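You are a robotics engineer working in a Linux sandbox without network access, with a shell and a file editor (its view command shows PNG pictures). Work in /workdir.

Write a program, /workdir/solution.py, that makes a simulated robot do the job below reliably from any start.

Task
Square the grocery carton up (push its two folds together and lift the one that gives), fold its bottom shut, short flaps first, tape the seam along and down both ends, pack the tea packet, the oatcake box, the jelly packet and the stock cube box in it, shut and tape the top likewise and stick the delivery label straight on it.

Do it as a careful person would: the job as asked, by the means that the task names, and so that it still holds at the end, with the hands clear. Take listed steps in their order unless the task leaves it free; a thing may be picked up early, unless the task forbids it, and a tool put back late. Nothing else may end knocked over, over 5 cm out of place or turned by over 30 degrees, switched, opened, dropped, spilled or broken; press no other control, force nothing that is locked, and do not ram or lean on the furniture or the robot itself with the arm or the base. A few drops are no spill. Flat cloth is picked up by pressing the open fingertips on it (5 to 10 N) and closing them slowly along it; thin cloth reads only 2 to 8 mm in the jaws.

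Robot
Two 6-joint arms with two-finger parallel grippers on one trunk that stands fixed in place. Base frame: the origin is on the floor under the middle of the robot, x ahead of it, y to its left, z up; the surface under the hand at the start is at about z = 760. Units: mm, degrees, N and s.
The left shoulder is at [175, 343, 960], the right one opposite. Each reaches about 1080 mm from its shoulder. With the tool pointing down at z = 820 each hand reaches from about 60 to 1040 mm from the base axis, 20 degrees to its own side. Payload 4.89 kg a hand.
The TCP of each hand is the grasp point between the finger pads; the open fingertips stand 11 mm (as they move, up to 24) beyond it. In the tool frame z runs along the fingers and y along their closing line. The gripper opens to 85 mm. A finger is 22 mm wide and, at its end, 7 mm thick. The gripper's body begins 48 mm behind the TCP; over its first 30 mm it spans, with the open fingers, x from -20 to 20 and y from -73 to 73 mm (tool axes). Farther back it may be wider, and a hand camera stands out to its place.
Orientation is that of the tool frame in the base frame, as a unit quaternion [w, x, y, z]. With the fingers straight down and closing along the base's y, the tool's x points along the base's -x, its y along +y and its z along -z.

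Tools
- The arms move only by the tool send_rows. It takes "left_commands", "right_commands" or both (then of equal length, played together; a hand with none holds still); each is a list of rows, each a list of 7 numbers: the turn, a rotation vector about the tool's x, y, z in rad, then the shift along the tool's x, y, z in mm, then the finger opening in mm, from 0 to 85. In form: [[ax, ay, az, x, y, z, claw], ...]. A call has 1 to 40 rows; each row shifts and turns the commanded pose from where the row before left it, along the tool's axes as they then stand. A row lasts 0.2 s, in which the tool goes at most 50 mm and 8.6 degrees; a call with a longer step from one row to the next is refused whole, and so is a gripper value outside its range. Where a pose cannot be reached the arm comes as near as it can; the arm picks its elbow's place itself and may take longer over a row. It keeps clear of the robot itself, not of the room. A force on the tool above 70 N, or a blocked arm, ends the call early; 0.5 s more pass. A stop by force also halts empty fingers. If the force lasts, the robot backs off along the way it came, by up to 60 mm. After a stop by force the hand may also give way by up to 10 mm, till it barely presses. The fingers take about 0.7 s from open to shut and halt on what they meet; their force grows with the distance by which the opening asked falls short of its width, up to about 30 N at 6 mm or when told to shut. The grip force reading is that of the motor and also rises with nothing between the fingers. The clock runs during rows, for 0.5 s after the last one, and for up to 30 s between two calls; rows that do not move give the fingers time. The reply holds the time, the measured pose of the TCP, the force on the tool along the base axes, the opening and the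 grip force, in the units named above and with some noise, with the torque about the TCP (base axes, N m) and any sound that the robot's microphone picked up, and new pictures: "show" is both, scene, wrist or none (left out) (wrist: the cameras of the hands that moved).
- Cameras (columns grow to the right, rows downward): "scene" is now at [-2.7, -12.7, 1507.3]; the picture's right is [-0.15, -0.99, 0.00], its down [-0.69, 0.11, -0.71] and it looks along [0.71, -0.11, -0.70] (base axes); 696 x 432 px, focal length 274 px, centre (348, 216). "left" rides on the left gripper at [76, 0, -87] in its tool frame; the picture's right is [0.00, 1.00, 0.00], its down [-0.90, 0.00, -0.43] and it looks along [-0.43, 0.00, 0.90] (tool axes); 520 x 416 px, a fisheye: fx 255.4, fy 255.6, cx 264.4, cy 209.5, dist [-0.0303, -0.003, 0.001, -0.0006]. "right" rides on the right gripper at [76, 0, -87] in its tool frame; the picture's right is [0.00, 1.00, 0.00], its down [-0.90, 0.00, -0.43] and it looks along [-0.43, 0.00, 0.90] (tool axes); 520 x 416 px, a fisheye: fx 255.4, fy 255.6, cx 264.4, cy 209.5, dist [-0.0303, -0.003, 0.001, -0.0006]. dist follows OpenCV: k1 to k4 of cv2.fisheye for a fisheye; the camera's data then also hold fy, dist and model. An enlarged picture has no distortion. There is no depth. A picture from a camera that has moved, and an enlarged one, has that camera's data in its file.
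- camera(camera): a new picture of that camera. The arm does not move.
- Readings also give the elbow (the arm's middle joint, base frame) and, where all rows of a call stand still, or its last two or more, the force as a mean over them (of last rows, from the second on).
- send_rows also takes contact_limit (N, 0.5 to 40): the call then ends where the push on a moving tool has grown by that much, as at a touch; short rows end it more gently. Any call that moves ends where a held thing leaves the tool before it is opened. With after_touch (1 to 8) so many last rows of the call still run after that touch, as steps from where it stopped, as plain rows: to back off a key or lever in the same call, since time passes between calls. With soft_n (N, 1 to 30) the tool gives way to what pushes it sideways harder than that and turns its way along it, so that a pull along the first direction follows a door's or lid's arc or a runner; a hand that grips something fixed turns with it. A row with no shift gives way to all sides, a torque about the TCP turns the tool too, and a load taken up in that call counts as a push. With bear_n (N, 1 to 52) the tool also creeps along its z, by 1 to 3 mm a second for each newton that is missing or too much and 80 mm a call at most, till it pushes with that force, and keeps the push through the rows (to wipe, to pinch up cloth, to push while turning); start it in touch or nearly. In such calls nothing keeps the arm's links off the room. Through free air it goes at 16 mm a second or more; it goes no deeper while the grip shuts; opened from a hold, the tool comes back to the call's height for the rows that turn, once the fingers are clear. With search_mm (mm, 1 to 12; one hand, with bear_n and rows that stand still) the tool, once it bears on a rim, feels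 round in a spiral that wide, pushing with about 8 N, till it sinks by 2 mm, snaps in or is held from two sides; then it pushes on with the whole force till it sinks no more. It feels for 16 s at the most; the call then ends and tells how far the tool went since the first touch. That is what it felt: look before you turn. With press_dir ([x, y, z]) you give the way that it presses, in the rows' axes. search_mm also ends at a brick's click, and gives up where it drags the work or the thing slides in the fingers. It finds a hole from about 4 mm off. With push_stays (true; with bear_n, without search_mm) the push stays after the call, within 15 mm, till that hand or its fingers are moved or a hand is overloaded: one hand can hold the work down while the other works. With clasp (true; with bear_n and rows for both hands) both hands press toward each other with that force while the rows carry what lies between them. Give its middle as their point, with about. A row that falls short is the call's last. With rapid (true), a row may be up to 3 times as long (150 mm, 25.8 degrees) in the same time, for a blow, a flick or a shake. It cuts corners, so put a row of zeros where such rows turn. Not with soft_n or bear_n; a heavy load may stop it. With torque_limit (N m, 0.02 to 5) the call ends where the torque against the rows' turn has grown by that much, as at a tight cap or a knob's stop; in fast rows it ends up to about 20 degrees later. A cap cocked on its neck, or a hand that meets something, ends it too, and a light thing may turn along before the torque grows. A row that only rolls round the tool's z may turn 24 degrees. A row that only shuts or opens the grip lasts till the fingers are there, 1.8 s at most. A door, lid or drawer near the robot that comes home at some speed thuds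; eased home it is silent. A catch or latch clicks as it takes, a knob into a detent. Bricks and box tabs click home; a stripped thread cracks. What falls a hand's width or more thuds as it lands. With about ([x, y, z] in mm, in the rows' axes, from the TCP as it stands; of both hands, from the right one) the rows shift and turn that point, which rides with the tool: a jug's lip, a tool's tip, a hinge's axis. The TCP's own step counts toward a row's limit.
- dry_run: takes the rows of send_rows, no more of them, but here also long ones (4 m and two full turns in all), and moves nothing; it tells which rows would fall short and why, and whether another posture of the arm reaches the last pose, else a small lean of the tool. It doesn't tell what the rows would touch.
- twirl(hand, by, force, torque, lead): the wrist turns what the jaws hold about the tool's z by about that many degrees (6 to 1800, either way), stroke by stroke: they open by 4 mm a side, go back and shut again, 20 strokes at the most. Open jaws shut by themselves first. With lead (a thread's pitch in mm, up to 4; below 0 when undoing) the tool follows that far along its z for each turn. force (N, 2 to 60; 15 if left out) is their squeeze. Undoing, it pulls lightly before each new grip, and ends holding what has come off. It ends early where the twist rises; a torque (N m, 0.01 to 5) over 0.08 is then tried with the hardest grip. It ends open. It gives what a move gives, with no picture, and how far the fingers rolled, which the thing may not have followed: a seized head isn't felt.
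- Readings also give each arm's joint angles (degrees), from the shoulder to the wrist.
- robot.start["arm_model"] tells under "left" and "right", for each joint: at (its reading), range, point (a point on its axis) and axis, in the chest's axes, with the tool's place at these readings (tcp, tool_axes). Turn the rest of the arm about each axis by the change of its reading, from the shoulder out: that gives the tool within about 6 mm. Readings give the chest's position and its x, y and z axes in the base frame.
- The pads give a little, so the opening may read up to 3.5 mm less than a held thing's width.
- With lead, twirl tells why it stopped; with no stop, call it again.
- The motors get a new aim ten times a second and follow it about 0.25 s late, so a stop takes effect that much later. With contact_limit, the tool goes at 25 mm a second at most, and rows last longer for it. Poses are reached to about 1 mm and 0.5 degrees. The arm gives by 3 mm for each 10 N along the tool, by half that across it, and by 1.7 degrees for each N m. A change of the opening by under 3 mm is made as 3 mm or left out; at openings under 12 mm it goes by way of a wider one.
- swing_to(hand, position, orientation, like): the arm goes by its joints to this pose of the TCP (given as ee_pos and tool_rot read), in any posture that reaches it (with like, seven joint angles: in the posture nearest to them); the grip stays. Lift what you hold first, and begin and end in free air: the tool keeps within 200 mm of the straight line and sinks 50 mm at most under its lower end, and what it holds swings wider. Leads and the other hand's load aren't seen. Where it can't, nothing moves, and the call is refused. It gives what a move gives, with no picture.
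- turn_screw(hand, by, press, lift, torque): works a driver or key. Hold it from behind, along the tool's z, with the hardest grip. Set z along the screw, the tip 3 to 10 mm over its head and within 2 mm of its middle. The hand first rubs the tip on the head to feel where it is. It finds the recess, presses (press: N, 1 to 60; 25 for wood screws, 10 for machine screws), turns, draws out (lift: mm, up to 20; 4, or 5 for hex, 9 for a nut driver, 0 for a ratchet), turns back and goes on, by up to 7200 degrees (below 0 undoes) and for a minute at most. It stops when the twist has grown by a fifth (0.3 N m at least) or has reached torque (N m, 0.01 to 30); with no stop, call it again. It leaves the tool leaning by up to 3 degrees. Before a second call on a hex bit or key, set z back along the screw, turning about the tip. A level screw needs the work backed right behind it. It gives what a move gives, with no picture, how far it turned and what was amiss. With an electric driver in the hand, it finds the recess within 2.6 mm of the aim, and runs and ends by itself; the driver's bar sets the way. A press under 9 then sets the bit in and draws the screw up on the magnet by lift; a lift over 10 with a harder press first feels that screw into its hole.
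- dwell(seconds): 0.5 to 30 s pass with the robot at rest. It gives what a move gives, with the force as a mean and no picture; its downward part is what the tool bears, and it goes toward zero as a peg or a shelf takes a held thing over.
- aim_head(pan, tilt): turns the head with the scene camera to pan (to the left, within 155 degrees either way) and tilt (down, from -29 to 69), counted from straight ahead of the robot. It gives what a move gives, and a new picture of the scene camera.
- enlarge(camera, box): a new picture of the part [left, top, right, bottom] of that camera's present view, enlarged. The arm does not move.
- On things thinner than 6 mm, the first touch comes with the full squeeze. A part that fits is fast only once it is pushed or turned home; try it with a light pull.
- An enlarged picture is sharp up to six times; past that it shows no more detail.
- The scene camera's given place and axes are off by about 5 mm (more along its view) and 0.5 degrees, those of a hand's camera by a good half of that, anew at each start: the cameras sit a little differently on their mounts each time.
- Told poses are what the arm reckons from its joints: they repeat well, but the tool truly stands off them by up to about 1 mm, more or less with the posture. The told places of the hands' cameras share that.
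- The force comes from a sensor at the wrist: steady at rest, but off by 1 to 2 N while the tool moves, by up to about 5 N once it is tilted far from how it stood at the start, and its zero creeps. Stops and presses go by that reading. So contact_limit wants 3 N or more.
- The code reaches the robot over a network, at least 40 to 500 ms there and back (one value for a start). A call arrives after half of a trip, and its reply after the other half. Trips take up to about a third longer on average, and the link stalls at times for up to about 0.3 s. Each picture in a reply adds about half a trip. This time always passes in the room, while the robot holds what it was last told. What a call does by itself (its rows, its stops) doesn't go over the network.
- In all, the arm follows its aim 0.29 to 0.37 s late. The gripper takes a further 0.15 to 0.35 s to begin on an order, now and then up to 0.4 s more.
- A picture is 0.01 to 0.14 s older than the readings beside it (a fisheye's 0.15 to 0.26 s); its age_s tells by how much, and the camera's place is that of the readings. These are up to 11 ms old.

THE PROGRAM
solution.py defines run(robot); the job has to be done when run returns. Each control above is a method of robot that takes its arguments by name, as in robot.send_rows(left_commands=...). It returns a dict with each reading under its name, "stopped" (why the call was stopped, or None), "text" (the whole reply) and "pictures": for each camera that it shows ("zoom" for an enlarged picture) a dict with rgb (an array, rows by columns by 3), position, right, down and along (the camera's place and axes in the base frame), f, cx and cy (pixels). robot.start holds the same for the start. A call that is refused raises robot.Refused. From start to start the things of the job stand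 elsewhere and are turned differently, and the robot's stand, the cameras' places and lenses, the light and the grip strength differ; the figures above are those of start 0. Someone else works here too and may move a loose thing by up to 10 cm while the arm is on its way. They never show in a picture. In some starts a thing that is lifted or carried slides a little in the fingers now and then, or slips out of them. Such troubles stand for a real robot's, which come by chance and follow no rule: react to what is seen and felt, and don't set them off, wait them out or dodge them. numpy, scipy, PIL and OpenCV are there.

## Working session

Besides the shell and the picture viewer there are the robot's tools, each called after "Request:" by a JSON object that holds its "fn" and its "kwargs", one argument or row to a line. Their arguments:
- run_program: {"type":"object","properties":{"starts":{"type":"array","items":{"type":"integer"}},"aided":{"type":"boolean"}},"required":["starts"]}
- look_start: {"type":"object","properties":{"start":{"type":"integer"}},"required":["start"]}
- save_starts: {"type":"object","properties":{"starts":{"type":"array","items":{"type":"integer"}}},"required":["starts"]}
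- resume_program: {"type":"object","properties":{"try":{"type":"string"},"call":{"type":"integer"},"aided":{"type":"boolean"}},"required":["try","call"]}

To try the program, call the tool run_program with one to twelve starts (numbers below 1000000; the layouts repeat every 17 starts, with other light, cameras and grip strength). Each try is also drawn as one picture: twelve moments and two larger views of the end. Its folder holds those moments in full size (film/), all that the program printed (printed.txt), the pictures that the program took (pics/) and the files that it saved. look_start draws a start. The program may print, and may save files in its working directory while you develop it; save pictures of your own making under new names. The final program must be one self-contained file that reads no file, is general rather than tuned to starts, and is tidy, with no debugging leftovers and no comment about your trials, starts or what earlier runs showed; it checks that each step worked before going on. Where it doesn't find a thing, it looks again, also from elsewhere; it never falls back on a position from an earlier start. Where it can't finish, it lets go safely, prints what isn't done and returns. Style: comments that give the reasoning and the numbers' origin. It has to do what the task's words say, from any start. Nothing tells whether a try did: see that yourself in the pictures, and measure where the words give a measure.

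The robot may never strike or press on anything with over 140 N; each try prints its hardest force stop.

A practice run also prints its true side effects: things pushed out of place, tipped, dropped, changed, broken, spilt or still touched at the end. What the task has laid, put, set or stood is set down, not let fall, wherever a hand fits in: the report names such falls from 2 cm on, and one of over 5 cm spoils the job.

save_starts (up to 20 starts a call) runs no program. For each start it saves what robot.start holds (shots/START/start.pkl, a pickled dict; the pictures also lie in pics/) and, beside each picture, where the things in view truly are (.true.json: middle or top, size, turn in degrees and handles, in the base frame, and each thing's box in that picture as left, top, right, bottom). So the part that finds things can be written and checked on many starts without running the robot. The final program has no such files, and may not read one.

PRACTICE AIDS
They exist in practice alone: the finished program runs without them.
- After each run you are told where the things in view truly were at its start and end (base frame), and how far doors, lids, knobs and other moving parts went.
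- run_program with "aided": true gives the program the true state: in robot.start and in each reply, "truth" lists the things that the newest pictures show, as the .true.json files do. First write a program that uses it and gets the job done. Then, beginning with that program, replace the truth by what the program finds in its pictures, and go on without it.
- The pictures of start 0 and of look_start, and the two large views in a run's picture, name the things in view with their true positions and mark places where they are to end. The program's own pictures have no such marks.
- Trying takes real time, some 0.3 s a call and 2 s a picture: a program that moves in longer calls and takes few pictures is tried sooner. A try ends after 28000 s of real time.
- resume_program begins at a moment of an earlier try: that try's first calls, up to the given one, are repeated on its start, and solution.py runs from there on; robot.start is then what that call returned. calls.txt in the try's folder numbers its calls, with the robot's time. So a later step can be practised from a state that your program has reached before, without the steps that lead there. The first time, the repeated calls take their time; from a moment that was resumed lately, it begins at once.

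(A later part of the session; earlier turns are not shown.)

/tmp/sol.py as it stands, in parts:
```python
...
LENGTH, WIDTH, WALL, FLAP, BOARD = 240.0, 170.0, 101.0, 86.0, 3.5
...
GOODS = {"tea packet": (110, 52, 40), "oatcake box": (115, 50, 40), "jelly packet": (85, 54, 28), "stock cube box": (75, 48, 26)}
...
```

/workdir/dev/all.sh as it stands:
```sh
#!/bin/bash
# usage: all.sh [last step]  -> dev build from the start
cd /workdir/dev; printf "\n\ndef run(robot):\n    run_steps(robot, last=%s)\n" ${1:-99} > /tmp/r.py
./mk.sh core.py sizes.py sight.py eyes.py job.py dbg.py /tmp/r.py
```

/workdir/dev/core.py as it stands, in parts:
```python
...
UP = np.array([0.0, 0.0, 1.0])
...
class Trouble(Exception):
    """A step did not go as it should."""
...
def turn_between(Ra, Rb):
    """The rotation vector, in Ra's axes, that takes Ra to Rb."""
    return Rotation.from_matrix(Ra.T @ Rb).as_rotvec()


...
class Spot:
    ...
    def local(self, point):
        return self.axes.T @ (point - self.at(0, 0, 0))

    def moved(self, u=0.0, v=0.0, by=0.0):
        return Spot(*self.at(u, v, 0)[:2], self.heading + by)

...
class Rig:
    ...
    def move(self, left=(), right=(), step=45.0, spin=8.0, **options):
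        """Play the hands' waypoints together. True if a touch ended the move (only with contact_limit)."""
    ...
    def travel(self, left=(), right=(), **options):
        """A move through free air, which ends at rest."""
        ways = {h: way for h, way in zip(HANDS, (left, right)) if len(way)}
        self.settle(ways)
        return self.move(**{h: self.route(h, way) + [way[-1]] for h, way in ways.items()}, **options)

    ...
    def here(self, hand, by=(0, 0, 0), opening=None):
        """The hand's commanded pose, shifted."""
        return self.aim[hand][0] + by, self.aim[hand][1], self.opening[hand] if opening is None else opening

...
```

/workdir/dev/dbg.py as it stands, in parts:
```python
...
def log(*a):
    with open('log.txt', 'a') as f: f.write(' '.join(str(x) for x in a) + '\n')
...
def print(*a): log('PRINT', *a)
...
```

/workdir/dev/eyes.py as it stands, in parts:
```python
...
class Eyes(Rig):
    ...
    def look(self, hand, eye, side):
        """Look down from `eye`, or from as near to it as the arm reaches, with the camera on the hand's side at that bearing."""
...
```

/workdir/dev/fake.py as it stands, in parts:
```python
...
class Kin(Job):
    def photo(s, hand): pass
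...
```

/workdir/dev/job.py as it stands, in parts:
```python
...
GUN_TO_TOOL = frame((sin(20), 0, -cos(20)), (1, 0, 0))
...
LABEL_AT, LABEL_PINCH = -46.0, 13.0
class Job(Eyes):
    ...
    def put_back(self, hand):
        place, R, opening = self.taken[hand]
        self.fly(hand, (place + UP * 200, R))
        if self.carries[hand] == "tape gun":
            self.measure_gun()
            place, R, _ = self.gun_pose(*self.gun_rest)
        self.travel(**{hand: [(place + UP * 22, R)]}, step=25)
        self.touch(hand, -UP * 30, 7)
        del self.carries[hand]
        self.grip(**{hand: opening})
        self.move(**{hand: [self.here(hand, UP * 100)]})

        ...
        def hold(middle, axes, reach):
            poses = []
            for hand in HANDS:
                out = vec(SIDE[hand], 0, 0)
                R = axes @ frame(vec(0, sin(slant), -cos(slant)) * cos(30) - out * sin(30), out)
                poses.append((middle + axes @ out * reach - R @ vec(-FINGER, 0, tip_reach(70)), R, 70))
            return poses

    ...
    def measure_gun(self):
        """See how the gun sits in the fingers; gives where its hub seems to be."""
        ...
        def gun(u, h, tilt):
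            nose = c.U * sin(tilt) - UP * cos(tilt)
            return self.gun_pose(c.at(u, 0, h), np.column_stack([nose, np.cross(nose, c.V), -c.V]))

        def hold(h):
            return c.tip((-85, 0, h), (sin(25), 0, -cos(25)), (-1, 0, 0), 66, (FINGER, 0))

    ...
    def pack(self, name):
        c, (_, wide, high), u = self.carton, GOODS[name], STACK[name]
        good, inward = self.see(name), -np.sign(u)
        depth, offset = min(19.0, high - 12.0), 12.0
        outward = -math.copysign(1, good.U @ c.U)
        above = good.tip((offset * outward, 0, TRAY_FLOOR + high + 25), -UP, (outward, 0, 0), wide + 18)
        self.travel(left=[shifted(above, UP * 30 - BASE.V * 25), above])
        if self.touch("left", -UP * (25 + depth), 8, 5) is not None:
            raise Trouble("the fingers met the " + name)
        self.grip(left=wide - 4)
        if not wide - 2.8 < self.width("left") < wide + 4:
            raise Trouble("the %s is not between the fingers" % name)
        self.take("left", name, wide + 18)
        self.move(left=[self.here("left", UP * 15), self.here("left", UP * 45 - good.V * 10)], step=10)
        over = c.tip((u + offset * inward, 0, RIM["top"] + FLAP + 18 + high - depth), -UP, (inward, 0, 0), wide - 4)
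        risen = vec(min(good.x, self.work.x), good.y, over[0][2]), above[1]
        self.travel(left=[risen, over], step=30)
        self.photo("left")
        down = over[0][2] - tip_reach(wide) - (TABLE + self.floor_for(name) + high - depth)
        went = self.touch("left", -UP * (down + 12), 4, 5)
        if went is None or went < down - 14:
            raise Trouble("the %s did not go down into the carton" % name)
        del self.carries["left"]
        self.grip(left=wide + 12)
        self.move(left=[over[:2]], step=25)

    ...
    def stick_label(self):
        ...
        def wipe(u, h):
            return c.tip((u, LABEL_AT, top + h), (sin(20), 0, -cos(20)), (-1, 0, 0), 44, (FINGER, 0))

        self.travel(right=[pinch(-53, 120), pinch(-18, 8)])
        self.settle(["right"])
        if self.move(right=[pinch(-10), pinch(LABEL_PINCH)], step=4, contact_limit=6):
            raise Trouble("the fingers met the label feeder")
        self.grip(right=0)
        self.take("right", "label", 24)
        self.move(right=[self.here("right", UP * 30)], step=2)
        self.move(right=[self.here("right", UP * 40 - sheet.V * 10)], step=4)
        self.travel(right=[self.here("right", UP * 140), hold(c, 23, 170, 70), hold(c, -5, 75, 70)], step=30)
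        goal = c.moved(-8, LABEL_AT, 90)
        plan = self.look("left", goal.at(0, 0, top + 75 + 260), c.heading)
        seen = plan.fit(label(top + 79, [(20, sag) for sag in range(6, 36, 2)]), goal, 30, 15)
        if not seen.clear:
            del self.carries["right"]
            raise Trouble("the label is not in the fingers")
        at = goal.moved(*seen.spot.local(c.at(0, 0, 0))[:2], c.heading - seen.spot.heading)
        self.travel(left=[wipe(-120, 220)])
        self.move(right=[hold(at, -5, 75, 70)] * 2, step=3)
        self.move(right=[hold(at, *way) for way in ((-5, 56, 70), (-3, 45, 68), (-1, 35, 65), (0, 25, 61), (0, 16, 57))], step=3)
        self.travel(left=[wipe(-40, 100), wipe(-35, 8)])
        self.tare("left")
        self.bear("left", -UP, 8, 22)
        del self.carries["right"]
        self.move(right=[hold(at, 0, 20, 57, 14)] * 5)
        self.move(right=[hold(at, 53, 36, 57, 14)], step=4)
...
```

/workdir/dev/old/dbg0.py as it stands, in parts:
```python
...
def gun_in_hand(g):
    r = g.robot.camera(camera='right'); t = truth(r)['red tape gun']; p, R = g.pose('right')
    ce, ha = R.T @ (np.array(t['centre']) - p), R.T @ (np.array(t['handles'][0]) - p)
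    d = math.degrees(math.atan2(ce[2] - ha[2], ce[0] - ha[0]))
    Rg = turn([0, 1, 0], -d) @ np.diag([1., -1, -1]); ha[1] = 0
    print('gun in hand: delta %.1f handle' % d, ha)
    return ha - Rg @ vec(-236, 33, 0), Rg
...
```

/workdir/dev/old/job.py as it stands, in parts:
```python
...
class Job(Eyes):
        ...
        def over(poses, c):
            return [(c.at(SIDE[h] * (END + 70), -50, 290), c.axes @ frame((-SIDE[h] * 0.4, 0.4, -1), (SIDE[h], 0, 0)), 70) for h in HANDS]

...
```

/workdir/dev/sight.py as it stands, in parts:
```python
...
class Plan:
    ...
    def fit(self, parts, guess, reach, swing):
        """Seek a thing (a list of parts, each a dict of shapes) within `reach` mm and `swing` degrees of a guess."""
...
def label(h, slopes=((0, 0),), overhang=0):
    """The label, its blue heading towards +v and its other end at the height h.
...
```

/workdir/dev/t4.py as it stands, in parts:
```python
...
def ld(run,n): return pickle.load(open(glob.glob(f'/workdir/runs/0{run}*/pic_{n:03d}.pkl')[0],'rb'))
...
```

View /tmp/m.png

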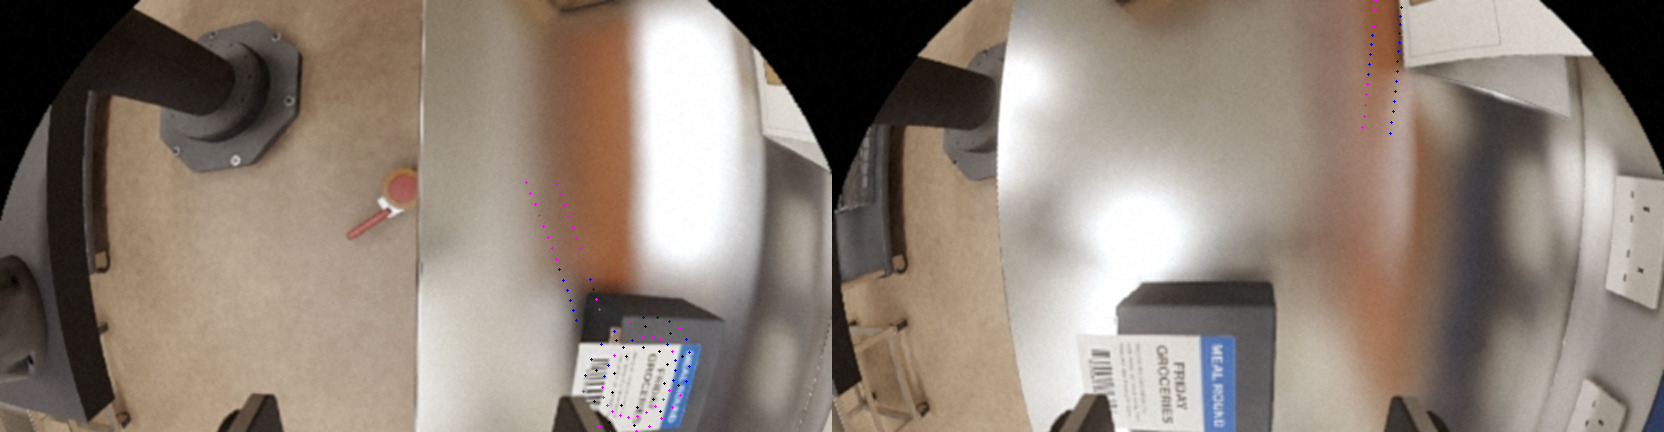

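```bash
cd /workdir/dev; grep -n "MOVED.*gun\|PRINT\|GUN\|STEP" ../runs/047_start14/log.txt | cut -c1-220 | head -40
```

```text
1:==== STEP 0 find the things from call 0 real 48172
38:==== STEP 1 open the carton from call 20 real 48224
65:==== STEP 2 square the carton from call 40 real 48301
89:==== STEP 3 stand the carton bottom up from call 57 real 48361
114:==== STEP 4 fold the bottom flaps from call 74 real 48424
163:==== STEP 5 tape the bottom from call 113 real 48604
182:    MOVED red tape gun 758.0,-327.0,789.0,-1.0,0.0 -> 756.0,-326.0,789.0,3.0,0.0
183:   GUN turn 19.9 grip [-188.5   34.7    9.2] err [0. 0. 0.] true handle [-235.3   34.5    1.5]
193:   GUN turn 24.6 grip [-190.2   34.2    6.8] err [-0.5 -0.   1.3] true handle [-235.8   34.2   -1.1]
240:PRINT Trouble: an arm could not reach where it had to go
243:PRINT Trouble: an arm could not reach where it had to go
246:PRINT Trouble: an arm could not reach where it had to go
249:PRINT Trouble: an arm could not reach where it had to go
267:==== STEP 6 tip the carton on its side from call 196 real 48948
304:==== STEP 7 stand the carton upright from call 222 real 49049
328:==== STEP 8 pack the tea packet from call 238 real 49107
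360:==== STEP 9 pack the oatcake box from call 259 real 49178
376:PRINT Trouble: the oatcake box slipped out of the fingers
377:PRINT Trouble: 85.2 is not a number from 0 to 85
378:PRINT Trouble: 85.2 is not a number from 0 to 85
379:PRINT Trouble: 85.2 is not a number from 0 to 85
411:==== STEP 10 pack the jelly packet from call 292 real 49268
442:==== STEP 11 pack the stock cube box from call 312 real 49333
472:==== STEP 12 fold the top flaps from call 331 real 49397
525:==== STEP 13 tape the top from call 370 real 49613
553:PRINT Trouble: the tape gun is nowhere to be seen
554:PRINT Trouble: 85.2 is not a number from 0 to 85
555:PRINT Trouble: 85.2 is not a number from 0 to 85
556:PRINT Trouble: 85.2 is not a number from 0 to 85
557:PRINT Trouble: 85.2 is not a number from 0 to 85
558:PRINT Trouble: 85.2 is not a number from 0 to 85
559:PRINT Trouble: 85.2 is not a number from 0 to 85
560:PRINT Trouble: 85.2 is not a number from 0 to 85
561:PRINT Trouble: 85.2 is not a number from 0 to 85
562:PRINT Trouble: 85.2 is not a number from 0 to 85
563:PRINT Trouble: 85.2 is not a number from 0 to 85
564:PRINT Trouble: 85.2 is not a number from 0 to 85
565:PRINT Trouble: 85.2 is not a number from 0 to 85
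566:PRINT Trouble: 85.2 is not a number from 0 to 85
567:PRINT Trouble: 85.2 is not a number from 0 to 85
```

```bash
cd /workdir/dev; cat fake.py; cat clear.py
```

```text
import sys, pickle, json, glob, collections
src = ''.join(open('/workdir/dev/' + f).read() for f in ('core.py', 'sizes.py', 'sight.py', 'eyes.py', 'job.py', 'dbg.py')); exec(compile(src, 'sol', 'exec'))
open('/tmp/sol.py', 'w').write(src)
def seg(a, b, r, name): return [(a + (b - a) * t, r, name) for t in np.linspace(0, 1, max(2, int(np.linalg.norm(b - a) / 20)))]
def body(A, q, op):
    p, R, P, _ = A.forward(q); z = R[:, 2]; wc = p - 242 * z
    lat = unit(P[4] - P[3]); d5 = unit(wc - P[4])
    s = seg(P[2], P[3], 40, 'fore') + seg(P[3] - lat * 15, P[4], 42, 'w1') + seg(P[4] - d5 * 15, wc, 42, 'w2') + seg(wc - z * 15, p - 135 * z, 39, 'w3')
    s += seg(P[2] - lat * 10, P[2] + lat * 135, 60, 'elbow')
    s += seg(P[1], P[2] + lat * 135, 48, 'upper') + seg(P[0], P[1], 62, 'shoulder')
    th = 46 * (1 - op / 85); ey, ez = 30.6 + 31.5 * cos(th) + 3.8 * sin(th), -86 + 31.5 * sin(th) - 3.8 * cos(th)
    dy, dz = ey + 6.1 * cos(th) - 47.1 * sin(th), ez + 6.1 * sin(th) + 47.1 * cos(th)
    for sy in (-1, 1):
        for sx in (-1, 1):
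            s += [(p + R @ vec(sx * 8, sy * ey, ez), 8, 'knuckle'), (p + R @ vec(sx * 8, sy * dy, dz), 8, 'knuckle'), (p + R @ vec(sx * 8, sy * (dy + ey) / 2, (dz + ez) / 2), 8, 'knuckle'), (p + R @ vec(sx * 12, sy * 35, -90), 8, 'palm')]
        s += [(p + R @ vec(0, sy * (op / 2 + 5), -5), 8, 'finger')]
    for zz in (-98, -110): s += [(p + R @ vec(84, 0, zz), 14, 'cam'), (p + R @ vec(-42, 0, zz), 13, 'block')]
    return s, p, R
def arr(b): return np.array([x[0] for x in b]), np.array([x[1] for x in b], float)
def gap(a, b):
    (Pa, ra), (Pb, rb) = arr(a), arr(b)
    D = np.linalg.norm(Pa[:, None] - Pb[None], axis=2) - ra[:, None] - rb[None]
    i, j = np.unravel_index(D.argmin(), D.shape); return D[i, j], a[i][2] + '-' + b[j][2]
def boxgap(b, spot, size, h0=0):
    P, r = arr(b); L = (P - spot.at(0, 0, h0 + size[2] / 2)) @ spot.axes
    D = np.linalg.norm(np.maximum(np.abs(L) - np.array(size) / 2, 0), axis=1) - r; i = D.argmin(); return D[i], b[i][2]
def gunbody(o, RG):
    s = seg(o + RG @ vec(-285, 33, 0), o + RG @ vec(-165, 33, 0), 17, 'handle') + [(o + RG @ vec(0, 0, c), 13, 'roller') for c in (-14, 14)]
    return s + [(o + RG @ vec(-106 + 42 * cos(a), 60 + 42 * sin(a), c), 13, 'roll') for a in range(0, 360, 30) for c in (-14, 14)]
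class Fake:
    class Refused(Exception): pass
    def __init__(s, n):
        s.start = pickle.load(open(f'/workdir/shots/{n}/start.pkl', 'rb')); s.A = {h: Arm(s.start, h) for h in HANDS}
        s.q = {h: s.A[h].at.copy() for h in HANDS}; s.p = {h: s.A[h].forward(s.q[h])[:2] for h in HANDS}; s.op = dict(left=85, right=85); s.T = {}
        for f in glob.glob(f'/workdir/shots/{n}/pics/*.true.json'):
            for t in json.load(open(f))['things']: s.T[t['name']] = t
        t = s.T['tea packet']['centre']; s.dx = 70 * (t[0] > 680); s.dy = 70 * (t[1] > 290)
        s.T.setdefault('red tape gun', dict(centre=[758, -327], handles=[[664, -344]], yaw=-1))
        s.bad = collections.OrderedDict(); s.calls = s.rows = 0; s.start = {**s.start, **s.reply()}
    def reply(s, stopped=None):
        r = dict(t=0, stopped=stopped, text='', pictures=dict(left=None, right=None))
        for h in HANDS:
            x, y, z, w = Rotation.from_matrix(s.p[h][1]).as_quat(); q = s.q[h]
            r.update({h + '_ee_pos': s.p[h][0], h + '_tool_rot': [w, x, y, z], h + '_ft_force': [0, 0, 0], h + '_joint angles': [q[0], q[1], 0, *q[2:]]})
            r[h + '_width'] = s.op[h] + 3 * ('pack' in getattr(s, 'who', '')) or (22 if 'gun' in getattr(s, 'who', '') else 3.6)
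        return r
    def camera(s, camera): return s.reply()
    def flag(s, kind, val, what=''):
        k = (s.step, s.who, kind)
        if k not in s.bad or val < s.bad[k][0]: s.bad[k] = (val, what)
    def send_rows(s, left_commands=None, right_commands=None, contact_limit=None, **kw):
        s.who = caller(); C = {h: c for h, c in zip(HANDS, (left_commands, right_commands)) if c}; n = len(next(iter(C.values()))); s.calls += 1
        stop = None
        if contact_limit and contact_limit <= 7:
            d = np.linalg.norm(next(iter(C.values()))[0][3:6])
            if n < 40 and 'label' not in s.who: n -= int((8 if 'clasp' in s.who or 'pack' in s.who else 4) / d + 0.5); stop = 'touch'
        for i in range(n):
            s.rows += 1
            for h, c in C.items():
                r = c[i]; p, R = s.p[h]
                assert np.linalg.norm(r[3:6]) <= 50 and np.linalg.norm(r[:3]) <= math.radians(8.6)
                s.p[h] = p + R @ np.array(r[3:6]), R @ Rotation.from_rotvec(r[:3]).as_matrix(); s.op[h] = r[6]
                q = s.A[h].follow(s.p[h], s.q[h])
                if q is None: s.flag(h + ' UNREACHABLE', -1, fmt(s.p[h][0])); continue
                if np.abs(q - s.q[h]).max() > 25: s.flag(h + ' jump', -np.abs(q - s.q[h]).max(), fmt(q))
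                s.q[h] = q; m = np.minimum(q - s.A[h].range[:, 0], s.A[h].range[:, 1] - q)
                if q[2] < 28: s.flag(h + ' elbow', q[2])
                m[2] = 99
                if m.min() < 3: s.flag(h + ' limit', m.min(), fmt(q))
                if min(abs(q[4]), 180 - abs(q[4])) < 20: s.flag(h + ' singular', abs(q[4]))
            if i % 2 and i < n - 1: continue
            g = s.job; B = {}
            for h in HANDS: B[h], p, R = body(s.A[h], s.q[h], s.op[h])
            if g.carries.get('right') == 'tape gun':
                B['right'] = B['right'] + gunbody(p + R @ g.gun_in_hand[0], R @ g.gun_in_hand[1])
            d, w = gap(B['left'], B['right'])
            if d < float(os.environ.get('GAP', 25)): s.flag('arms', d, w)
            lab = s.T['delivery label']
            obs = dict(table=(Spot(950 + s.dx, -300 + s.dy, 0), (1400, 800, 40), -40), leaflet=(Spot(1015 + s.dx, -90 + s.dy, 0), (420, 200, 100), 0), leaflet2=(Spot(1040 + s.dx, -90 + s.dy, 0), (420, 200, 265), 0),
                       goods=(Spot(760 + s.dx, 247 + s.dy, 0), (125, 300, 44), 0), feeder=(Spot(lab['centre'][0] + 14, lab['centre'][1], 0), (124, 146, 76), 0))
            t = s.T['red tape gun']
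            if g.carries.get('right') != 'tape gun': G = Spot(*t['handles'][0][:2], t['yaw']).moved(u=33, v=236); obs['gun'] = (G.moved(u=-63, v=-106), (100, 70, 58), 0); obs['gun2'] = (G.moved(u=-63, v=-106), (70, 100, 58), 0); obs['handle'] = (Spot(*t['handles'][0][:2], t['yaw']), (24, 130, 46), 0)
            if g.state.startswith(('top', 'bottom')) and not re.search('clasp|roll|slide|stand|tip_', s.who):
                rim = RIM[g.state.split()[0]]
                obs['carton'] = (g.carton, (247, 177, rim), 0)
                if s.step.startswith('pack') or g.state.endswith('open') and 'fold' not in s.who and 'press' not in s.who:
                    del obs['carton']
                    for k in (-1, 1): obs['end%d' % k] = (g.carton.moved(u=k * 122), (3.5, 177, rim + 86), 0); obs['flank%d' % k] = (g.carton.moved(v=k * 87), (247, 3.5, rim + 86), 0)
            for h in C:
                b = [x for x in B[h] if x[2] not in ('finger', 'roller')]
                for name, o in obs.items():
                    d, w = boxgap(b, *o)
                    if d < 12: s.flag(h + ' ' + name, d, w)
        return s.reply(stop)
class Plan:
    def __init__(s, photo): s.photo = photo
    def fit(s, parts, guess, *a): return Sighting(guess, [0], 1, 1)
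def bare_stretch(*a): return 0
def log(*a): pass
import builtins; print = builtins.print
class Kin(Job):
    def photo(s, hand): pass
    def scan(s, hand):
        things = [n for n in THINGS if THINGS[n][1] == hand]
        for ahead, aside in ((780, 300), (780, 550), (780, 50), (650, 300), (900, 300)): s.look(hand, BASE.at(SIDE[hand] * aside, ahead, 520), -SIDE[hand] * 25)
        T = {k.replace('grocery carton ', ''): v for k, v in s.robot.T.items()}
        for n in things: s.spots[n] = true_spot(T, n, 'flat'); s.spots[n].heading = wrap(s.spots[n].heading)
    def survey(s):
        super().survey(); w = [float(x) for x in os.environ.get('WORK', '0,0,0').split(',')]; s.work = Spot(s.work.x + w[0], s.work.y + w[1], s.work.heading + w[2]); s.carton = true_spot({k.replace('grocery carton ', ''): v for k, v in s.robot.T.items()}, 'carton', 'flat')
    def find(s, name, hand, looks, state, guess, side):
        eye = guess.at(*looks[state][1]); s.look(hand, eye, side); p, R = s.pose(hand); d = np.linalg.norm(p + R @ CAMERA_AT - eye)
        if d > 5: s.robot.flag('look short ' + state, -d)
        return state, Sighting(guess, [dict(flat=2, skewed=35, square=82).get(state, 0)], 1, 1)
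    def bear(s, hand, d, n, most=0):
        k = 0.0 if most == 8 else 20.0 if n > 20 else 7.0
        s.move(**{hand: [s.here(hand, d * k)]}); return k
    def calibrate(s, name):
        spot = s.see(name)
        for side, v in ((90, 120), (90, -120), (-90, 0)): s.look(THINGS[name][1], spot.at(0, v, 330), side)
    def measure_gun(s):
        t = GUN_TO_TOOL.T @ turn((0, 1, 0), float(os.environ.get('TILT', 0))); s.gun_in_hand = -t @ GUN_GRIP, t
        return vec(0, 0, TABLE + GUN_HEIGHT + HUB[2])
    def is_packed(s, name): s.see_carton('top open'); return name in s.packed
    def pack(s, name): super().pack(name); s.packed.append(name)
    def is_labelled(s): s.see_carton('top shut'); return hasattr(s, 'lab')
    def stick_label(s): super().stick_label(); s.lab = 1
if __name__ == '__main__':
    allbad = collections.OrderedDict()
    for n in [int(a) for a in sys.argv[1:] if a.isdigit()]:
        r = Fake(n); g = Kin(r); r.job = g
        for name, done, work in g.steps():
            r.step = name
            if not g.achieve(done, work): print(n, 'GAVE UP', name, r.who); break
        g.withdraw()
        print(n, 'calls', r.calls, 'rows', r.rows, 'work', g.work)
        for k, v in r.bad.items():
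            k = (k[1], k[2]); e = allbad.setdefault(k, [v[0], v[1], set()]); e[2].add(n)
            if v[0] < e[0]: e[:2] = v
    for k, e in allbad.items(): print('%-42s %-18s %6.0f %s %s' % (*k, e[0], e[1], sorted(e[2])))
import pickle, numpy as np, math
exec(open('/workdir/dev/old/core0.py').read())
np.set_printoptions(precision=0, suppress=True, linewidth=200)
S0 = pickle.load(open('/workdir/shots/0/start.pkl', 'rb'))
AR = {h: Arm(S0, h) for h in HANDS}
def sd(a): return math.sin(math.radians(a))
def cd(a): return math.cos(math.radians(a))
def seg(a, b, r, name): return [(a + (b - a) * t, r, name) for t in np.linspace(0, 1, max(2, int(np.linalg.norm(b - a) / 15)))]
def body(h, q):
    p, R, P, A = AR[h].forward(q); z = R[:, 2]; wc = p - 242 * z
    lat = unit(P[4] - P[3]); d5 = unit(wc - P[4])
    s = seg(P[2], P[3], 42, 'fore') + seg(P[3] - lat * 15, P[4], 44, 'w1') + seg(P[4] - d5 * 15, wc, 44, 'w2') + seg(wc - z * 15, p - 125 * z, 42, 'w3')
    s += seg(P[2] - lat * 10, P[2] + lat * 135, 60, 'elbow') + seg(P[1], P[2] + lat * 130, 55, 'upper')
    s += seg(p + R @ vec(0, -55, -50), p + R @ vec(0, 55, -50), 22, 'knuckle') + seg(p + R @ vec(0, 0, 10), p + R @ vec(0, 0, -100), 20, 'finger')
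    s += [(p + R @ vec(82, 0, -104), 24, 'cam'), (p + R @ vec(-40, 0, -104), 24, 'block')]
    return s
def gunbody(o, RG):
    return seg(o + RG @ vec(-290, 33, 0), o + RG @ vec(-165, 33, 0), 19, 'handle') + [(o + RG @ vec(-106, 60, 0), 60, 'roll'), (o, 28, 'roller')]
def gap(a, b):
    Pa = np.array([x[0] for x in a]); Pb = np.array([x[0] for x in b])
    D = np.linalg.norm(Pa[:, None] - Pb[None], axis=2) - np.array([x[1] for x in a])[:, None] - np.array([x[1] for x in b])[None]
    i, j = np.unravel_index(D.argmin(), D.shape); return '%4.0f %s-%s' % (D[i, j], a[i][2], b[j][2])
def ik(h, p, R, q0=None):
    A = AR[h]; q = A.at.copy() if q0 is None else q0
    p0, R0 = A.forward(q)[:2]; rv = Rotation.from_matrix(R0.T @ R).as_rotvec()
    for t in np.linspace(0, 1, 12)[1:]:
        q = A.inverse(p0 + (p - p0) * t, R0 @ Rotation.from_rotvec(rv * t).as_matrix(), q)
        if q is None: return None
    return q
def gun_gap(b, o, RG):
    """spheres against the gun as a slab |c|<29 with outline of discs"""
    discs = [(-106, 60, 56), (0, 0, 14), (-11, 22, 10)] + [(a, 33, 19) for a in range(-280, -150, 15)] + [(a, -a * 0.25, 22) for a in range(-150, -10, 15)]
    best = (1e9, '')
    for p, r, n in b:
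        l = RG.T @ (p - o); dc = max(0, abs(l[2]) - 29)
        dp = max(0, min(math.hypot(l[0] - a, l[1] - bb) - rr for a, bb, rr in discs))
        best = min(best, (math.hypot(dc, dp) - r, n))
    return '%4.0f %s' % best
def hand_points(p, R, op):
    """finer outline of the gripper: points with small radii"""
    s = []
    k = np.interp(op, [0, 85], [62, 75]); zk = np.interp(op, [0, 85], [-62, -38])
    for sy in (-1, 1):
        for sx in (-1, 1):
            for x, y, z in ((11, op / 2 + 7, tip_reach(op)), (11, op / 2 + 13, -15), (14, k, zk), (20, k, zk - 10), (20, 40, -95)):
                s.append((p + R @ vec(sx * x, sy * y, z), 0, 'finger'))
        for z in (-86, -123): s.append((p + R @ vec(-55, sy * 20, z), 0, 'block')); s.append((p + R @ vec(98, sy * 15, z), 0, 'cam'))
    return s
```

```bash
cd /workdir/dev; for t in 0 15 -15 28; do echo "== TILT $t"; TILT=$t GAP=30 python3 fake.py 14 2>&1 | grep -i "tape\|gun\|put_back\|GAVE" | cut -c1-150; done; grep -n "GUN turn" ../runs/048_start13/log.txt ../runs/048_start11/log.txt | cut -c1-200
```

```text
== TILT 0
open_tube:875<<module>:133                 right gun               5 knuckle [14]
open_tube:875<<module>:133                 right gun2              8 knuckle [14]
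touch:275<open_tube:877                    right gun               1 knuckle [14]
touch:275<open_tube:877                    right gun2              4 knuckle [14]
touch:275<open_tube:880                    right gun               1 knuckle [14]
touch:275<open_tube:880                    right gun2              5 knuckle [14]
take_gun:1133<tape:1149                    right feeder            8 knuckle [14]
grip:270<take_gun:1135                     right handle           11 knuckle [14]
take_gun:1143<tape:1149                    right table             8 roll [14]
touch:275<put_back:839                     right table            -2 roll [14]
grip:270<put_back:841                      right feeder            6 knuckle [14]
== TILT 15
open_tube:875<<module>:133                 right gun               5 knuckle [14]
open_tube:875<<module>:133                 right gun2              8 knuckle [14]
touch:275<open_tube:877                    right gun               1 knuckle [14]
touch:275<open_tube:877                    right gun2              4 knuckle [14]
touch:275<open_tube:880                    right gun               1 knuckle [14]
touch:275<open_tube:880                    right gun2              5 knuckle [14]
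take_gun:1133<tape:1149                    right feeder            8 knuckle [14]
grip:270<take_gun:1135                     right handle           11 knuckle [14]
take_gun:1143<tape:1149                    right table           -13 roll [14]
tape:1187<<module>:133                     arms                   15 upper-w3 [14]
tare:281<tape:1188                         arms                   27 upper-w3 [14]
put_back:838<tape:1196                     right table           -14 handle [14]
put_back:838<tape:1196                     right feeder            4 knuckle [14]
touch:275<put_back:839                     right table           -17 handle [14]
touch:275<put_back:839                     right feeder            4 knuckle [14]
grip:270<put_back:841                      right table            -3 knuckle [14]
grip:270<put_back:841                      right feeder           -2 knuckle [14]
grip:270<put_back:841                      right handle          -13 block [14]
put_back:842<tape:1196                     right feeder           -2 knuckle [14]
== TILT -15
open_tube:875<<module>:133                 right gun               5 knuckle [14]
open_tube:875<<module>:133                 right gun2              8 knuckle [14]
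touch:275<open_tube:877                    right gun               1 knuckle [14]
touch:275<open_tube:877                    right gun2              4 knuckle [14]
touch:275<open_tube:880                    right gun               1 knuckle [14]
touch:275<open_tube:880                    right gun2              5 knuckle [14]
take_gun:1133<tape:1149                    right feeder            8 knuckle [14]
grip:270<take_gun:1135                     right handle           11 knuckle [14]
take_gun:1143<tape:1149                    right table            -7 handle [14]
tape:1159<<module>:133                     right feeder            5 w2 [14]
tape:1165<<module>:133                     right feeder            7 w2 [14]
== TILT 28
open_tube:875<<module>:133                 right gun               5 knuckle [14]
open_tube:875<<module>:133                 right gun2              8 knuckle [14]
touch:275<open_tube:877                    right gun               1 knuckle [14]
touch:275<open_tube:877                    right gun2              4 knuckle [14]
touch:275<open_tube:880                    right gun               1 knuckle [14]
touch:275<open_tube:880                    right gun2              5 knuckle [14]
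take_gun:1133<tape:1149                    right feeder            8 knuckle [14]
grip:270<take_gun:1135                     right handle           11 knuckle [14]
take_gun:1143<tape:1149                    right table           -13 roll [14]
take_gun:1144<tape:1149                    right table             1 roll [14]
tape:1183<<module>:133                     arms                   11 elbow-w3 [14]
tare:281<tape:1184                         arms                   11 elbow-w3 [14]
bear:116<tape:1185                         arms                    6 elbow-w3 [14]
tape:1187<<module>:133                     arms                  -10 upper-w3 [14]
tape:1187<<module>:133                     right singular        160  [14]
tare:281<tape:1188                         arms                   23 upper-w3 [14]
bear:116<tape:1189                         arms                   25 upper-w3 [14]
stroke:308<tape:1190                       arms                   27 upper-w3 [14]
tape:1192<<module>:133                     right singular        160  [14]
tape:1193<<module>:133                     right singular        161  [14]
put_back:838<tape:1196                     right table           -17 handle [14]
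put_back:838<tape:1196                     right feeder            6 knuckle [14]
touch:275<put_back:839                     right table           -17 handle [14]
touch:275<put_back:839                     right feeder            9 knuckle [14]
grip:270<put_back:841                      right table           -13 block [14]
grip:270<put_back:841                      right feeder           10 knuckle [14]
grip:270<put_back:841                      right handle          -27 w3 [14]
put_back:842<tape:1196                     right table            -8 knuckle [14]
put_back:842<tape:1196                     right feeder            4 knuckle [14]
put_back:842<tape:1196                     right handle          -14 w3 [14]
../runs/048_start13/log.txt:202:   GUN turn 20.2 grip [-188.5   32.9    6.9] err [0. 0. 0.] true handle [-235.7   32.4   -0.2]
../runs/048_start13/log.txt:212:   GUN turn 30.1 grip [-192.5   33.7    4. ] err [-0.2 -0.   0.6] true handle [-236.9   33.7   -1.9]
../runs/048_start13/log.txt:266:   GUN turn 47.0 grip [-196.1   32.6    1.6] err [-0.2 -0.   0.6] true handle [-235.1   32.1    0.2]
../runs/048_start13/log.txt:546:   GUN turn 20.4 grip [-187.3   33.2    7.2] err [0. 0. 0.] true handle [-235.3   32.4   -0.6]
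../runs/048_start13/log.txt:556:   GUN turn 32.9 grip [-192.1   33.9   14.1] err [-0.2 -0.   0.4] true handle [-237.4   34.7    0.2]
../runs/048_start13/log.txt:614:   GUN turn 34.0 grip [-191.6   33.    14.6] err [-0.2 -0.   0.4] true handle [-235.2   32.4   -0.2]
../runs/048_start11/log.txt:195:   GUN turn 19.6 grip [-186.5   34.6    6.6] err [0. 0. 0.] true handle [-234.5   33.6    0.1]
../runs/048_start11/log.txt:205:   GUN turn 22.7 grip [-191.3   33.9    5.9] err [ 0.2  0.  -0.5] true handle [-234.8   34.7    0.1]
../runs/048_start11/log.txt:267:   GUN turn 48.8 grip [-203.5   34.3    4.3] err [ 0.2  0.  -0.5] true handle [-234.6   34.     1. ]
../runs/048_start11/log.txt:547:   GUN turn 19.7 grip [-187.9   34.1    6.8] err [0. 0. 0.] true handle [-234.7   34.     0.4]
../runs/048_start11/log.txt:557:   GUN turn 23.4 grip [-189.2   34.1    6.4] err [ 0.1  0.  -0.3] true handle [-235.    34.9    0.3]
../runs/048_start11/log.txt:612:   GUN turn 29.2 grip [-192.    34.3    6.6] err [ 0.1  0.  -0.3] true handle [-233.9   33.8    0.6]
```

```bash
cd /workdir/dev; cat > t13.py <<'EOF'
from t7 import *
for run in sorted(glob.glob('/workdir/runs/04[78]*')):
    tag=run.split('/')[-1][1:]; out=[]; step=0
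    for l in open(run+'/log.txt'):
        if m:=re.match(r'==== STEP (\d+)',l): step=int(m[1])
        if m:=re.match(r'(\d+) t0 (pack:\S+).*camera',l):
            d=ld(tag,int(m[1])); g=list(GOODS)[step-8]; t=d['truth'].get(g); p=np.array(d['now']['left_ee_pos'])
            if t: out.append('%s dz %.0f d %.0f tilt %s'%(g[:3],t['centre'][2]-p[2],np.hypot(*(np.array(t['centre'])-p)[:2]),t.get('tilt',0)))
    print(tag,' | '.join(out))
EOF
python3 t13.py; grep -h -B6 -A3 "slipped" ../runs/048_start16/log.txt | cut -c1-230
```

```text
47_start14 tea dz -18 d 12 tilt 0 | oat dz -19 d 12 tilt 2 | jel dz -14 d 11 tilt 0 | sto dz -17 d 12 tilt 1
47_start5 
47_start9 tea dz -19 d 13 tilt 2 | oat dz -18 d 12 tilt 0 | jel dz -13 d 12 tilt 0 | sto dz -16 d 13 tilt 1
48_start10 tea dz -16 d 12 tilt 0 | oat dz -17 d 12 tilt 0 | jel dz -13 d 14 tilt 0 | sto dz -17 d 14 tilt 0
48_start11 tea dz -16 d 11 tilt 0 | oat dz -18 d 11 tilt 0 | jel dz -13 d 11 tilt 0 | sto dz -16 d 12 tilt 0
48_start13 tea dz -17 d 12 tilt 0 | oat dz -17 d 11 tilt 0 | jel dz -13 d 12 tilt 0 | sto dz -16 d 12 tilt 0
48_start15 tea dz -17 d 12 tilt 0 | oat dz -18 d 10 tilt 0 | jel dz -15 d 12 tilt 3 | sto dz -17 d 12 tilt 0
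48_start16 tea dz -17 d 13 tilt 0 | oat dz -20 d 12 tilt 4 | jel dz -14 d 14 tilt 0 | sto dz -16 d 12 tilt 0
48_start3 tea dz -16 d 12 tilt 0 | oat dz -21 d 13 tilt 4 | jel dz -15 d 12 tilt 2 | sto dz -16 d 13 tilt 1
48_start6 tea dz -16 d 11 tilt 0 | oat dz -16 d 12 tilt 0 | jel dz -13 d 11 tilt 0 | sto dz -16 d 12 tilt 1
48_start8 tea dz -16 d 12 tilt 0 | oat dz -18 d 11 tilt 0 | jel dz -13 d 11 tilt 0 | sto dz -17 d 12 tilt 0
    fit jelly packet (794.9, 318.3, -0.3 deg) [0.0] q 0.92 1.00 0.0s
   SEEN jelly packet jelly packet err -0.3,-0.1 -0.3
308 t943 pack:1228 |l 796,330,832 F-0.8,0.0,0.9 w72
309 t946 touch:275<pack:1229 |l 795,330,790 F0.1,-0.4,0.9 w72
310 t948 grip:270<pack:1231 |l 795,330,791 F0.1,-0.1,1.0 w53
311 t950 pack:1235 |l 788,330,828 e2.8,-0.9,-8.0 F-0.6,-0.3,0.8 w50 stopped in row 6 (left hand): the held thing left the tool
PRINT Trouble: the jelly packet slipped out of the fingers
312 t952 grip:270<withdraw:813 |l 788,330,828 F-0.9,-0.5,0.3 w62 |r 559,-399,1101 F0.1,0.1,0.4 w85
313 t955 withdraw:818 |l 787,329,883 F-0.1,-0.1,0.0 w62
314 t960 rest:661<withdraw:819 |l 560,400,1101 F-0.2,-0.5,0.2 w85
```

```bash
cd /workdir/dev; python3 - <<'EOF'
s=open('job.py').read()
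def rep(a,b):
    global s
    assert s.count(a)==1,(a,s.count(a)); s=s.replace(a,b)
rep('''        self.photo("left")
''','')
rep('RIM["top"] + FLAP + 18 + high - depth','RIM["top"] + FLAP + 30 + high - depth')
rep('''        self.measure_gun()
        self.move(right=[gun(wall + 5, low, first)], step=4)
''','''        self.measure_gun()
        if np.linalg.norm(turn_between(self.gun_in_hand[1], GUN_TO_TOOL.T)) > math.radians(15):
            raise Trouble("the tape gun has turned too far in the fingers")
        self.move(right=[gun(wall + 5, low, first)], step=4)
''')
a=s.index('        self.travel(right=[self.here("right", UP * 140), hold(c, 23'); b=s.index('        self.travel(left=[wipe(-120, 220)])')
s=s[:a]+'''        over, hanging = c.moved(v=-LABEL_AT), c.moved(-8, 0, 90)
        self.travel(right=[self.here("right", UP * 140), hold(over, 23, 170, 70), hold(over, -5, 75, 70)], step=30)
        plan = self.look("left", hanging.at(0, 0, top + 75 + 260), c.heading)
        seen = plan.fit(label(top + 79, [(20, sag) for sag in range(6, 36, 2)]), hanging, 30, 15)
        if not seen.clear:
            del self.carries["right"]
            raise Trouble("the label is not in the fingers")
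        at = c.moved(-8, LABEL_AT, 90).moved(*seen.spot.local(over.at(0, 0, 0))[:2], c.heading - seen.spot.heading)
'''+s[b:]
open('job.py','w').write(s)
EOF
grep -n "0.5\b" sight.py | head -5; grep -n '"red"\|"tape":' sight.py | head -3; GAP=30 python3 fake.py 0 7 14 2>&1 | grep -i "label\|pack\|GAVE\|calls" | cut -c1-150
```

```text
11:           "white": (0, 180, (0, 0.33), (0.5, 1)),
24:        return self.edges > 0.36 and self.colours > 0.5
30:    return np.array([[*(a + (b - a) * (i + 0.5) / count), *unit(b - a), -1] for i in range(count)])
143:        if min(seen[kind == k].mean() for k in set(kind)) < 0.5:
258:                           *[line((k, -60, top - 3), (k, 60, top - 3), 14) for k in (-10.5, 10.5)]])}]
8:           "red": (6, 14, (0.18, 1), (0.25, 1)),
9:           "tape": (37, 12, (0.2, 1), (0.25, 1)),
161:        ring = (np.minimum(inside, outside) - hsv)[..., 2] * likeness(inside, "red") * likeness(outside, "tape") * seen
0 GAVE UP pack the stock cube box see_carton:711<is_packed:123
0 calls 310 rows 4102 work (698.5, -40.0, 30.0 deg)
7 GAVE UP pack the stock cube box withdraw:818<<module>:133
7 calls 256 rows 3282 work (742.0, -40.0, 30.0 deg)
14 GAVE UP pack the stock cube box see_carton:711<is_packed:123
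14 calls 303 rows 4014 work (695.5, -40.0, 30.0 deg)
see_carton:711<is_packed:123               left elbow             21  [7]
pack:1230<pack:124                         left elbow             25  [7]
touch:275<pack:1231                        left elbow             25  [7]
grip:270<pack:1233                         left elbow             28  [7]
pack:1237<pack:124                         left elbow             27  [7]
```

```bash
cd /workdir/dev; sed -i 's/RIM\["top"\] + FLAP + 30 + high/RIM["top"] + FLAP + 25 + high/' job.py; GAP=30 python3 fake.py 0 7 14 2>&1 | grep -i "label\|pack\|GAVE\|calls" | cut -c1-150; ./all.sh; wc -l ../solution.py
```

```text
0 calls 395 rows 4956 work (698.5, -40.0, 30.0 deg)
7 GAVE UP stick the label on see_carton:711<is_labelled:125
7 calls 415 rows 5283 work (742.0, -40.0, 30.0 deg)
14 calls 388 rows 4840 work (695.5, -40.0, 30.0 deg)
see_carton:711<is_packed:123               left elbow             21  [7]
pack:1230<pack:124                         left elbow             25  [7]
touch:275<pack:1231                        left elbow             25  [7]
grip:270<pack:1233                         left elbow             28  [7]
pack:1237<pack:124                         left elbow             27  [7]
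1435 ../solution.py
```

```bash
cd /workdir/dev; sed -i 's/^import builtins; print = builtins.print/import builtins; print = builtins.print/' fake.py; GAP=30 python3 fake.py 7 2>&1 | cut -c1-150 | head -30; grep -n "def stick_label" -A24 job.py | sed -n 14,25p
```

```text
Trouble: a place is out of the right arm's reach
Trouble: a place is out of the right arm's reach
Trouble: a place is out of the right arm's reach
Trouble: a place is out of the right arm's reach
7 GAVE UP stick the label on see_carton:711<is_labelled:125
7 calls 415 rows 5283 work (742.0, -40.0, 30.0 deg)
scan:105<survey:846                        left elbow             27  [7]
scan:105<survey:848                        right elbow            27  [7]
see_carton:711<<module>:133                look short flat       -15  [7]
see_carton:711<<module>:133                look short skewed     -60  [7]
fold_flaps:1072<<module>:133               right elbow            23  [7]
grip:270<take_gun:1135                     right handle           12 knuckle [7]
take_gun:1143<tape:1149                    right table             8 roll [7]
tape:1196<<module>:133                     arms                   29 finger-roll [7]
tape:1197<<module>:133                     arms                   28 knuckle-handle [7]
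touch:275<put_back:839                     right table            -2 roll [7]
see_carton:711<is_packed:123               left elbow             21  [7]
pack:1230<pack:124                         left elbow             25  [7]
touch:275<pack:1231                        left elbow             25  [7]
grip:270<pack:1233                         left elbow             28  [7]
pack:1237<pack:124                         left elbow             27  [7]
519-        self.travel(right=[pinch(-53, 120), pinch(-18, 8)])
520-        self.settle(["right"])
521-        if self.move(right=[pinch(-10), pinch(LABEL_PINCH)], step=4, contact_limit=6):
522-            raise Trouble("the fingers met the label feeder")
523-        self.grip(right=0)
524-        self.take("right", "label", 24)
525-        self.move(right=[self.here("right", UP * 30)], step=2)
526-        self.move(right=[self.here("right", UP * 40 - sheet.V * 10)], step=4)
527-        over, hanging = c.moved(v=-LABEL_AT), c.moved(-8, 0, 90)
528-        self.travel(right=[self.here("right", UP * 140), hold(over, 23, 170, 70), hold(over, -5, 75, 70)], step=30)
529-        plan = self.look("left", hanging.at(0, 0, top + 75 + 260), c.heading)
530-        seen = plan.fit(label(top + 79, [(20, sag) for sag in range(6, 36, 2)]), hanging, 30, 15)
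```

```bash
cd /workdir/dev; sed -i 's/over, hanging = c.moved(v=-LABEL_AT), c.moved(-8, 0, 90)/over, hanging = c.moved(v=20), c.moved(-8, LABEL_AT + 20, 90)/; s/hold(over, 23, 170, 70), hold(over, -5/hold(c, 23, 170, 70), hold(over, -5/' job.py; for w in 0,0,0 15,0,0 0,0,5; do WORK=$w GAP=30 python3 fake.py 7 2>&1 | grep -i "label\|GAVE\|calls\|Trouble" | cut -c1-150; done; ./all.sh
```

```text
7 calls 388 rows 4860 work (742.0, -40.0, 30.0 deg)
7 calls 388 rows 4879 work (757.0, -40.0, 30.0 deg)
stick_label:1277<stick_label:126           right elbow            28  [7]
stick_label:1294<stick_label:126           right elbow            21  [7]
stick_label:1301<stick_label:126           right elbow            28  [7]
Trouble: a place is out of the right arm's reach
Trouble: a place is out of the right arm's reach
Trouble: a place is out of the right arm's reach
Trouble: a place is out of the right arm's reach
7 GAVE UP fold the bottom flaps see_carton:711<<module>:133
7 calls 88 rows 1395 work (742.0, -40.0, 35.0 deg)
```

```bash
cd /workdir/dev; for r in ../runs/047_start9 ../runs/048_*; do echo -n "$(basename $r): "; grep -E "fit (bottom|top) (open|ajar|shut) .*q (0\.[4-9])" $r/log.txt | sed -E 's/ +fit (.)[a-z]+ (.)[a-z]+ \(([0-9]+)\.., (-?[0-9]+)\.., (-?[0-9.]+) deg.*/\1\2 \3,\4,\5/' | uniq -w 2 -c | awk '{printf "%s %s | ",$2,$3}'; grep -E "fit top shut .*q (0\.[4-9])" $r/log.txt | tail -1 | cut -c17-45; done
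```

```text
047_start9: bo 746,-40,27.3 | ba 746,-39,28.6 | bs 749,-38,28.4 | to 724,-31,-1.2 | ta 747,-38,27.8 | ts 746,-38,27.9 |  (746.9, -38.5, 27.7 deg) [0.
048_start10: bo 668,-35,0.0 | ba 692,-42,31.4 | bs 694,-40,31.2 | to 667,-34,0.0 | ta 692,-40,29.9 | ts 693,-39,30.1 |  (692.8, -40.8, 30.1 deg) [0.
048_start11: bo 673,-35,0.0 | ba 699,-40,31.3 | bs 702,-39,30.7 | to 671,-33,-0.6 | ta 695,-41,29.1 | ts 696,-41,29.5 |  (696.7, -42.2, 29.0 deg) [0.
048_start13: bo 690,-36,0.0 | ba 717,-43,31.4 | bs 719,-41,31.0 | to 691,-33,0.0 | ta 714,-41,29.6 | ts 714,-41,29.4 |  (714.4, -40.9, 29.7 deg) [0.
048_start15: bo 671,-35,0.0 | ba 696,-40,30.8 | bs 698,-40,30.5 | to 672,-35,0.0 | ta 695,-41,29.5 | ts 695,-41,30.0 |  (695.2, -43.1, 29.7 deg) [0.
048_start16: bo 675,-36,-0.4 | ba 699,-41,30.6 | bs 700,-39,30.6 | to 674,-34,0.0 | ta 699,-41,30.3 | ts 700,-41,30.3 |  (700.9, -41.4, 30.1 deg) [0.
048_start3: bo 667,-36,0.0 | ba 695,-40,31.1 | bs 695,-38,31.0 | to 668,-35,0.0 | ta 693,-40,29.2 | ts 693,-40,29.8 |  (693.4, -41.3, 29.5 deg) [0.
048_start6: bo 681,-34,1.7 | ba 709,-39,31.4 | bs 711,-39,31.1 | to 685,-36,-0.2 | ta 710,-41,29.2 | ts 710,-42,29.5 |  (710.7, -41.8, 29.5 deg) [0.
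048_start8: bo 718,-35,-0.2 | ba 742,-44,30.2 | bs 745,-42,30.5 | to 720,-35,-0.4 | ta 742,-43,29.3 | ts 743,-42,29.9 |  (743.9, -43.5, 29.9 deg) [0.
```

```bash
cd /workdir/dev; for r in ../runs/047_start9 ../runs/048_*; do echo -n "$(basename $r): "; grep -E "fit on its side .*q (0\.[4-9])" $r/log.txt | head -1 | cut -c20-70;  done; for w in 12,0,3 0,12,3 0,-12,3 12,0,-3; do echo "W $w"; WORK=$w GAP=20 python3 fake.py 7 8 2>&1 | grep -i "GAVE\|UNREACH\|arms\|limit\|leaflet" | cut -c1-150; done
```

```text
047_start9:  (724.2, -31.1, 0.3 deg) [0.0] q 0.61 1.00 0.0s
048_start10:  (666.7, -31.3, 0.0 deg) [0.0] q 0.65 1.00 0.0s
048_start11:  (673.0, -33.4, 0.0 deg) [0.0] q 0.66 1.00 0.0s
048_start13:  (691.6, -34.6, -0.3 deg) [0.0] q 0.64 1.00 0.0s
048_start15:  (671.1, -33.4, 0.0 deg) [0.0] q 0.66 1.00 0.0s
048_start16:  (673.3, -33.0, 0.0 deg) [0.0] q 0.66 1.00 0.0s
048_start3:  (668.3, -33.0, 0.0 deg) [0.0] q 0.66 1.00 0.0s
048_start6:  (684.1, -33.4, 0.0 deg) [0.0] q 0.62 1.00 0.0s
048_start8:  (718.6, -34.2, 0.0 deg) [0.0] q 0.60 1.00 0.0s
W 12,0,3
7 GAVE UP fold the bottom flaps see_carton:711<<module>:133
8 GAVE UP fold the bottom flaps see_carton:711<<module>:133
W 0,12,3
W 0,-12,3
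W 12,0,-3
```

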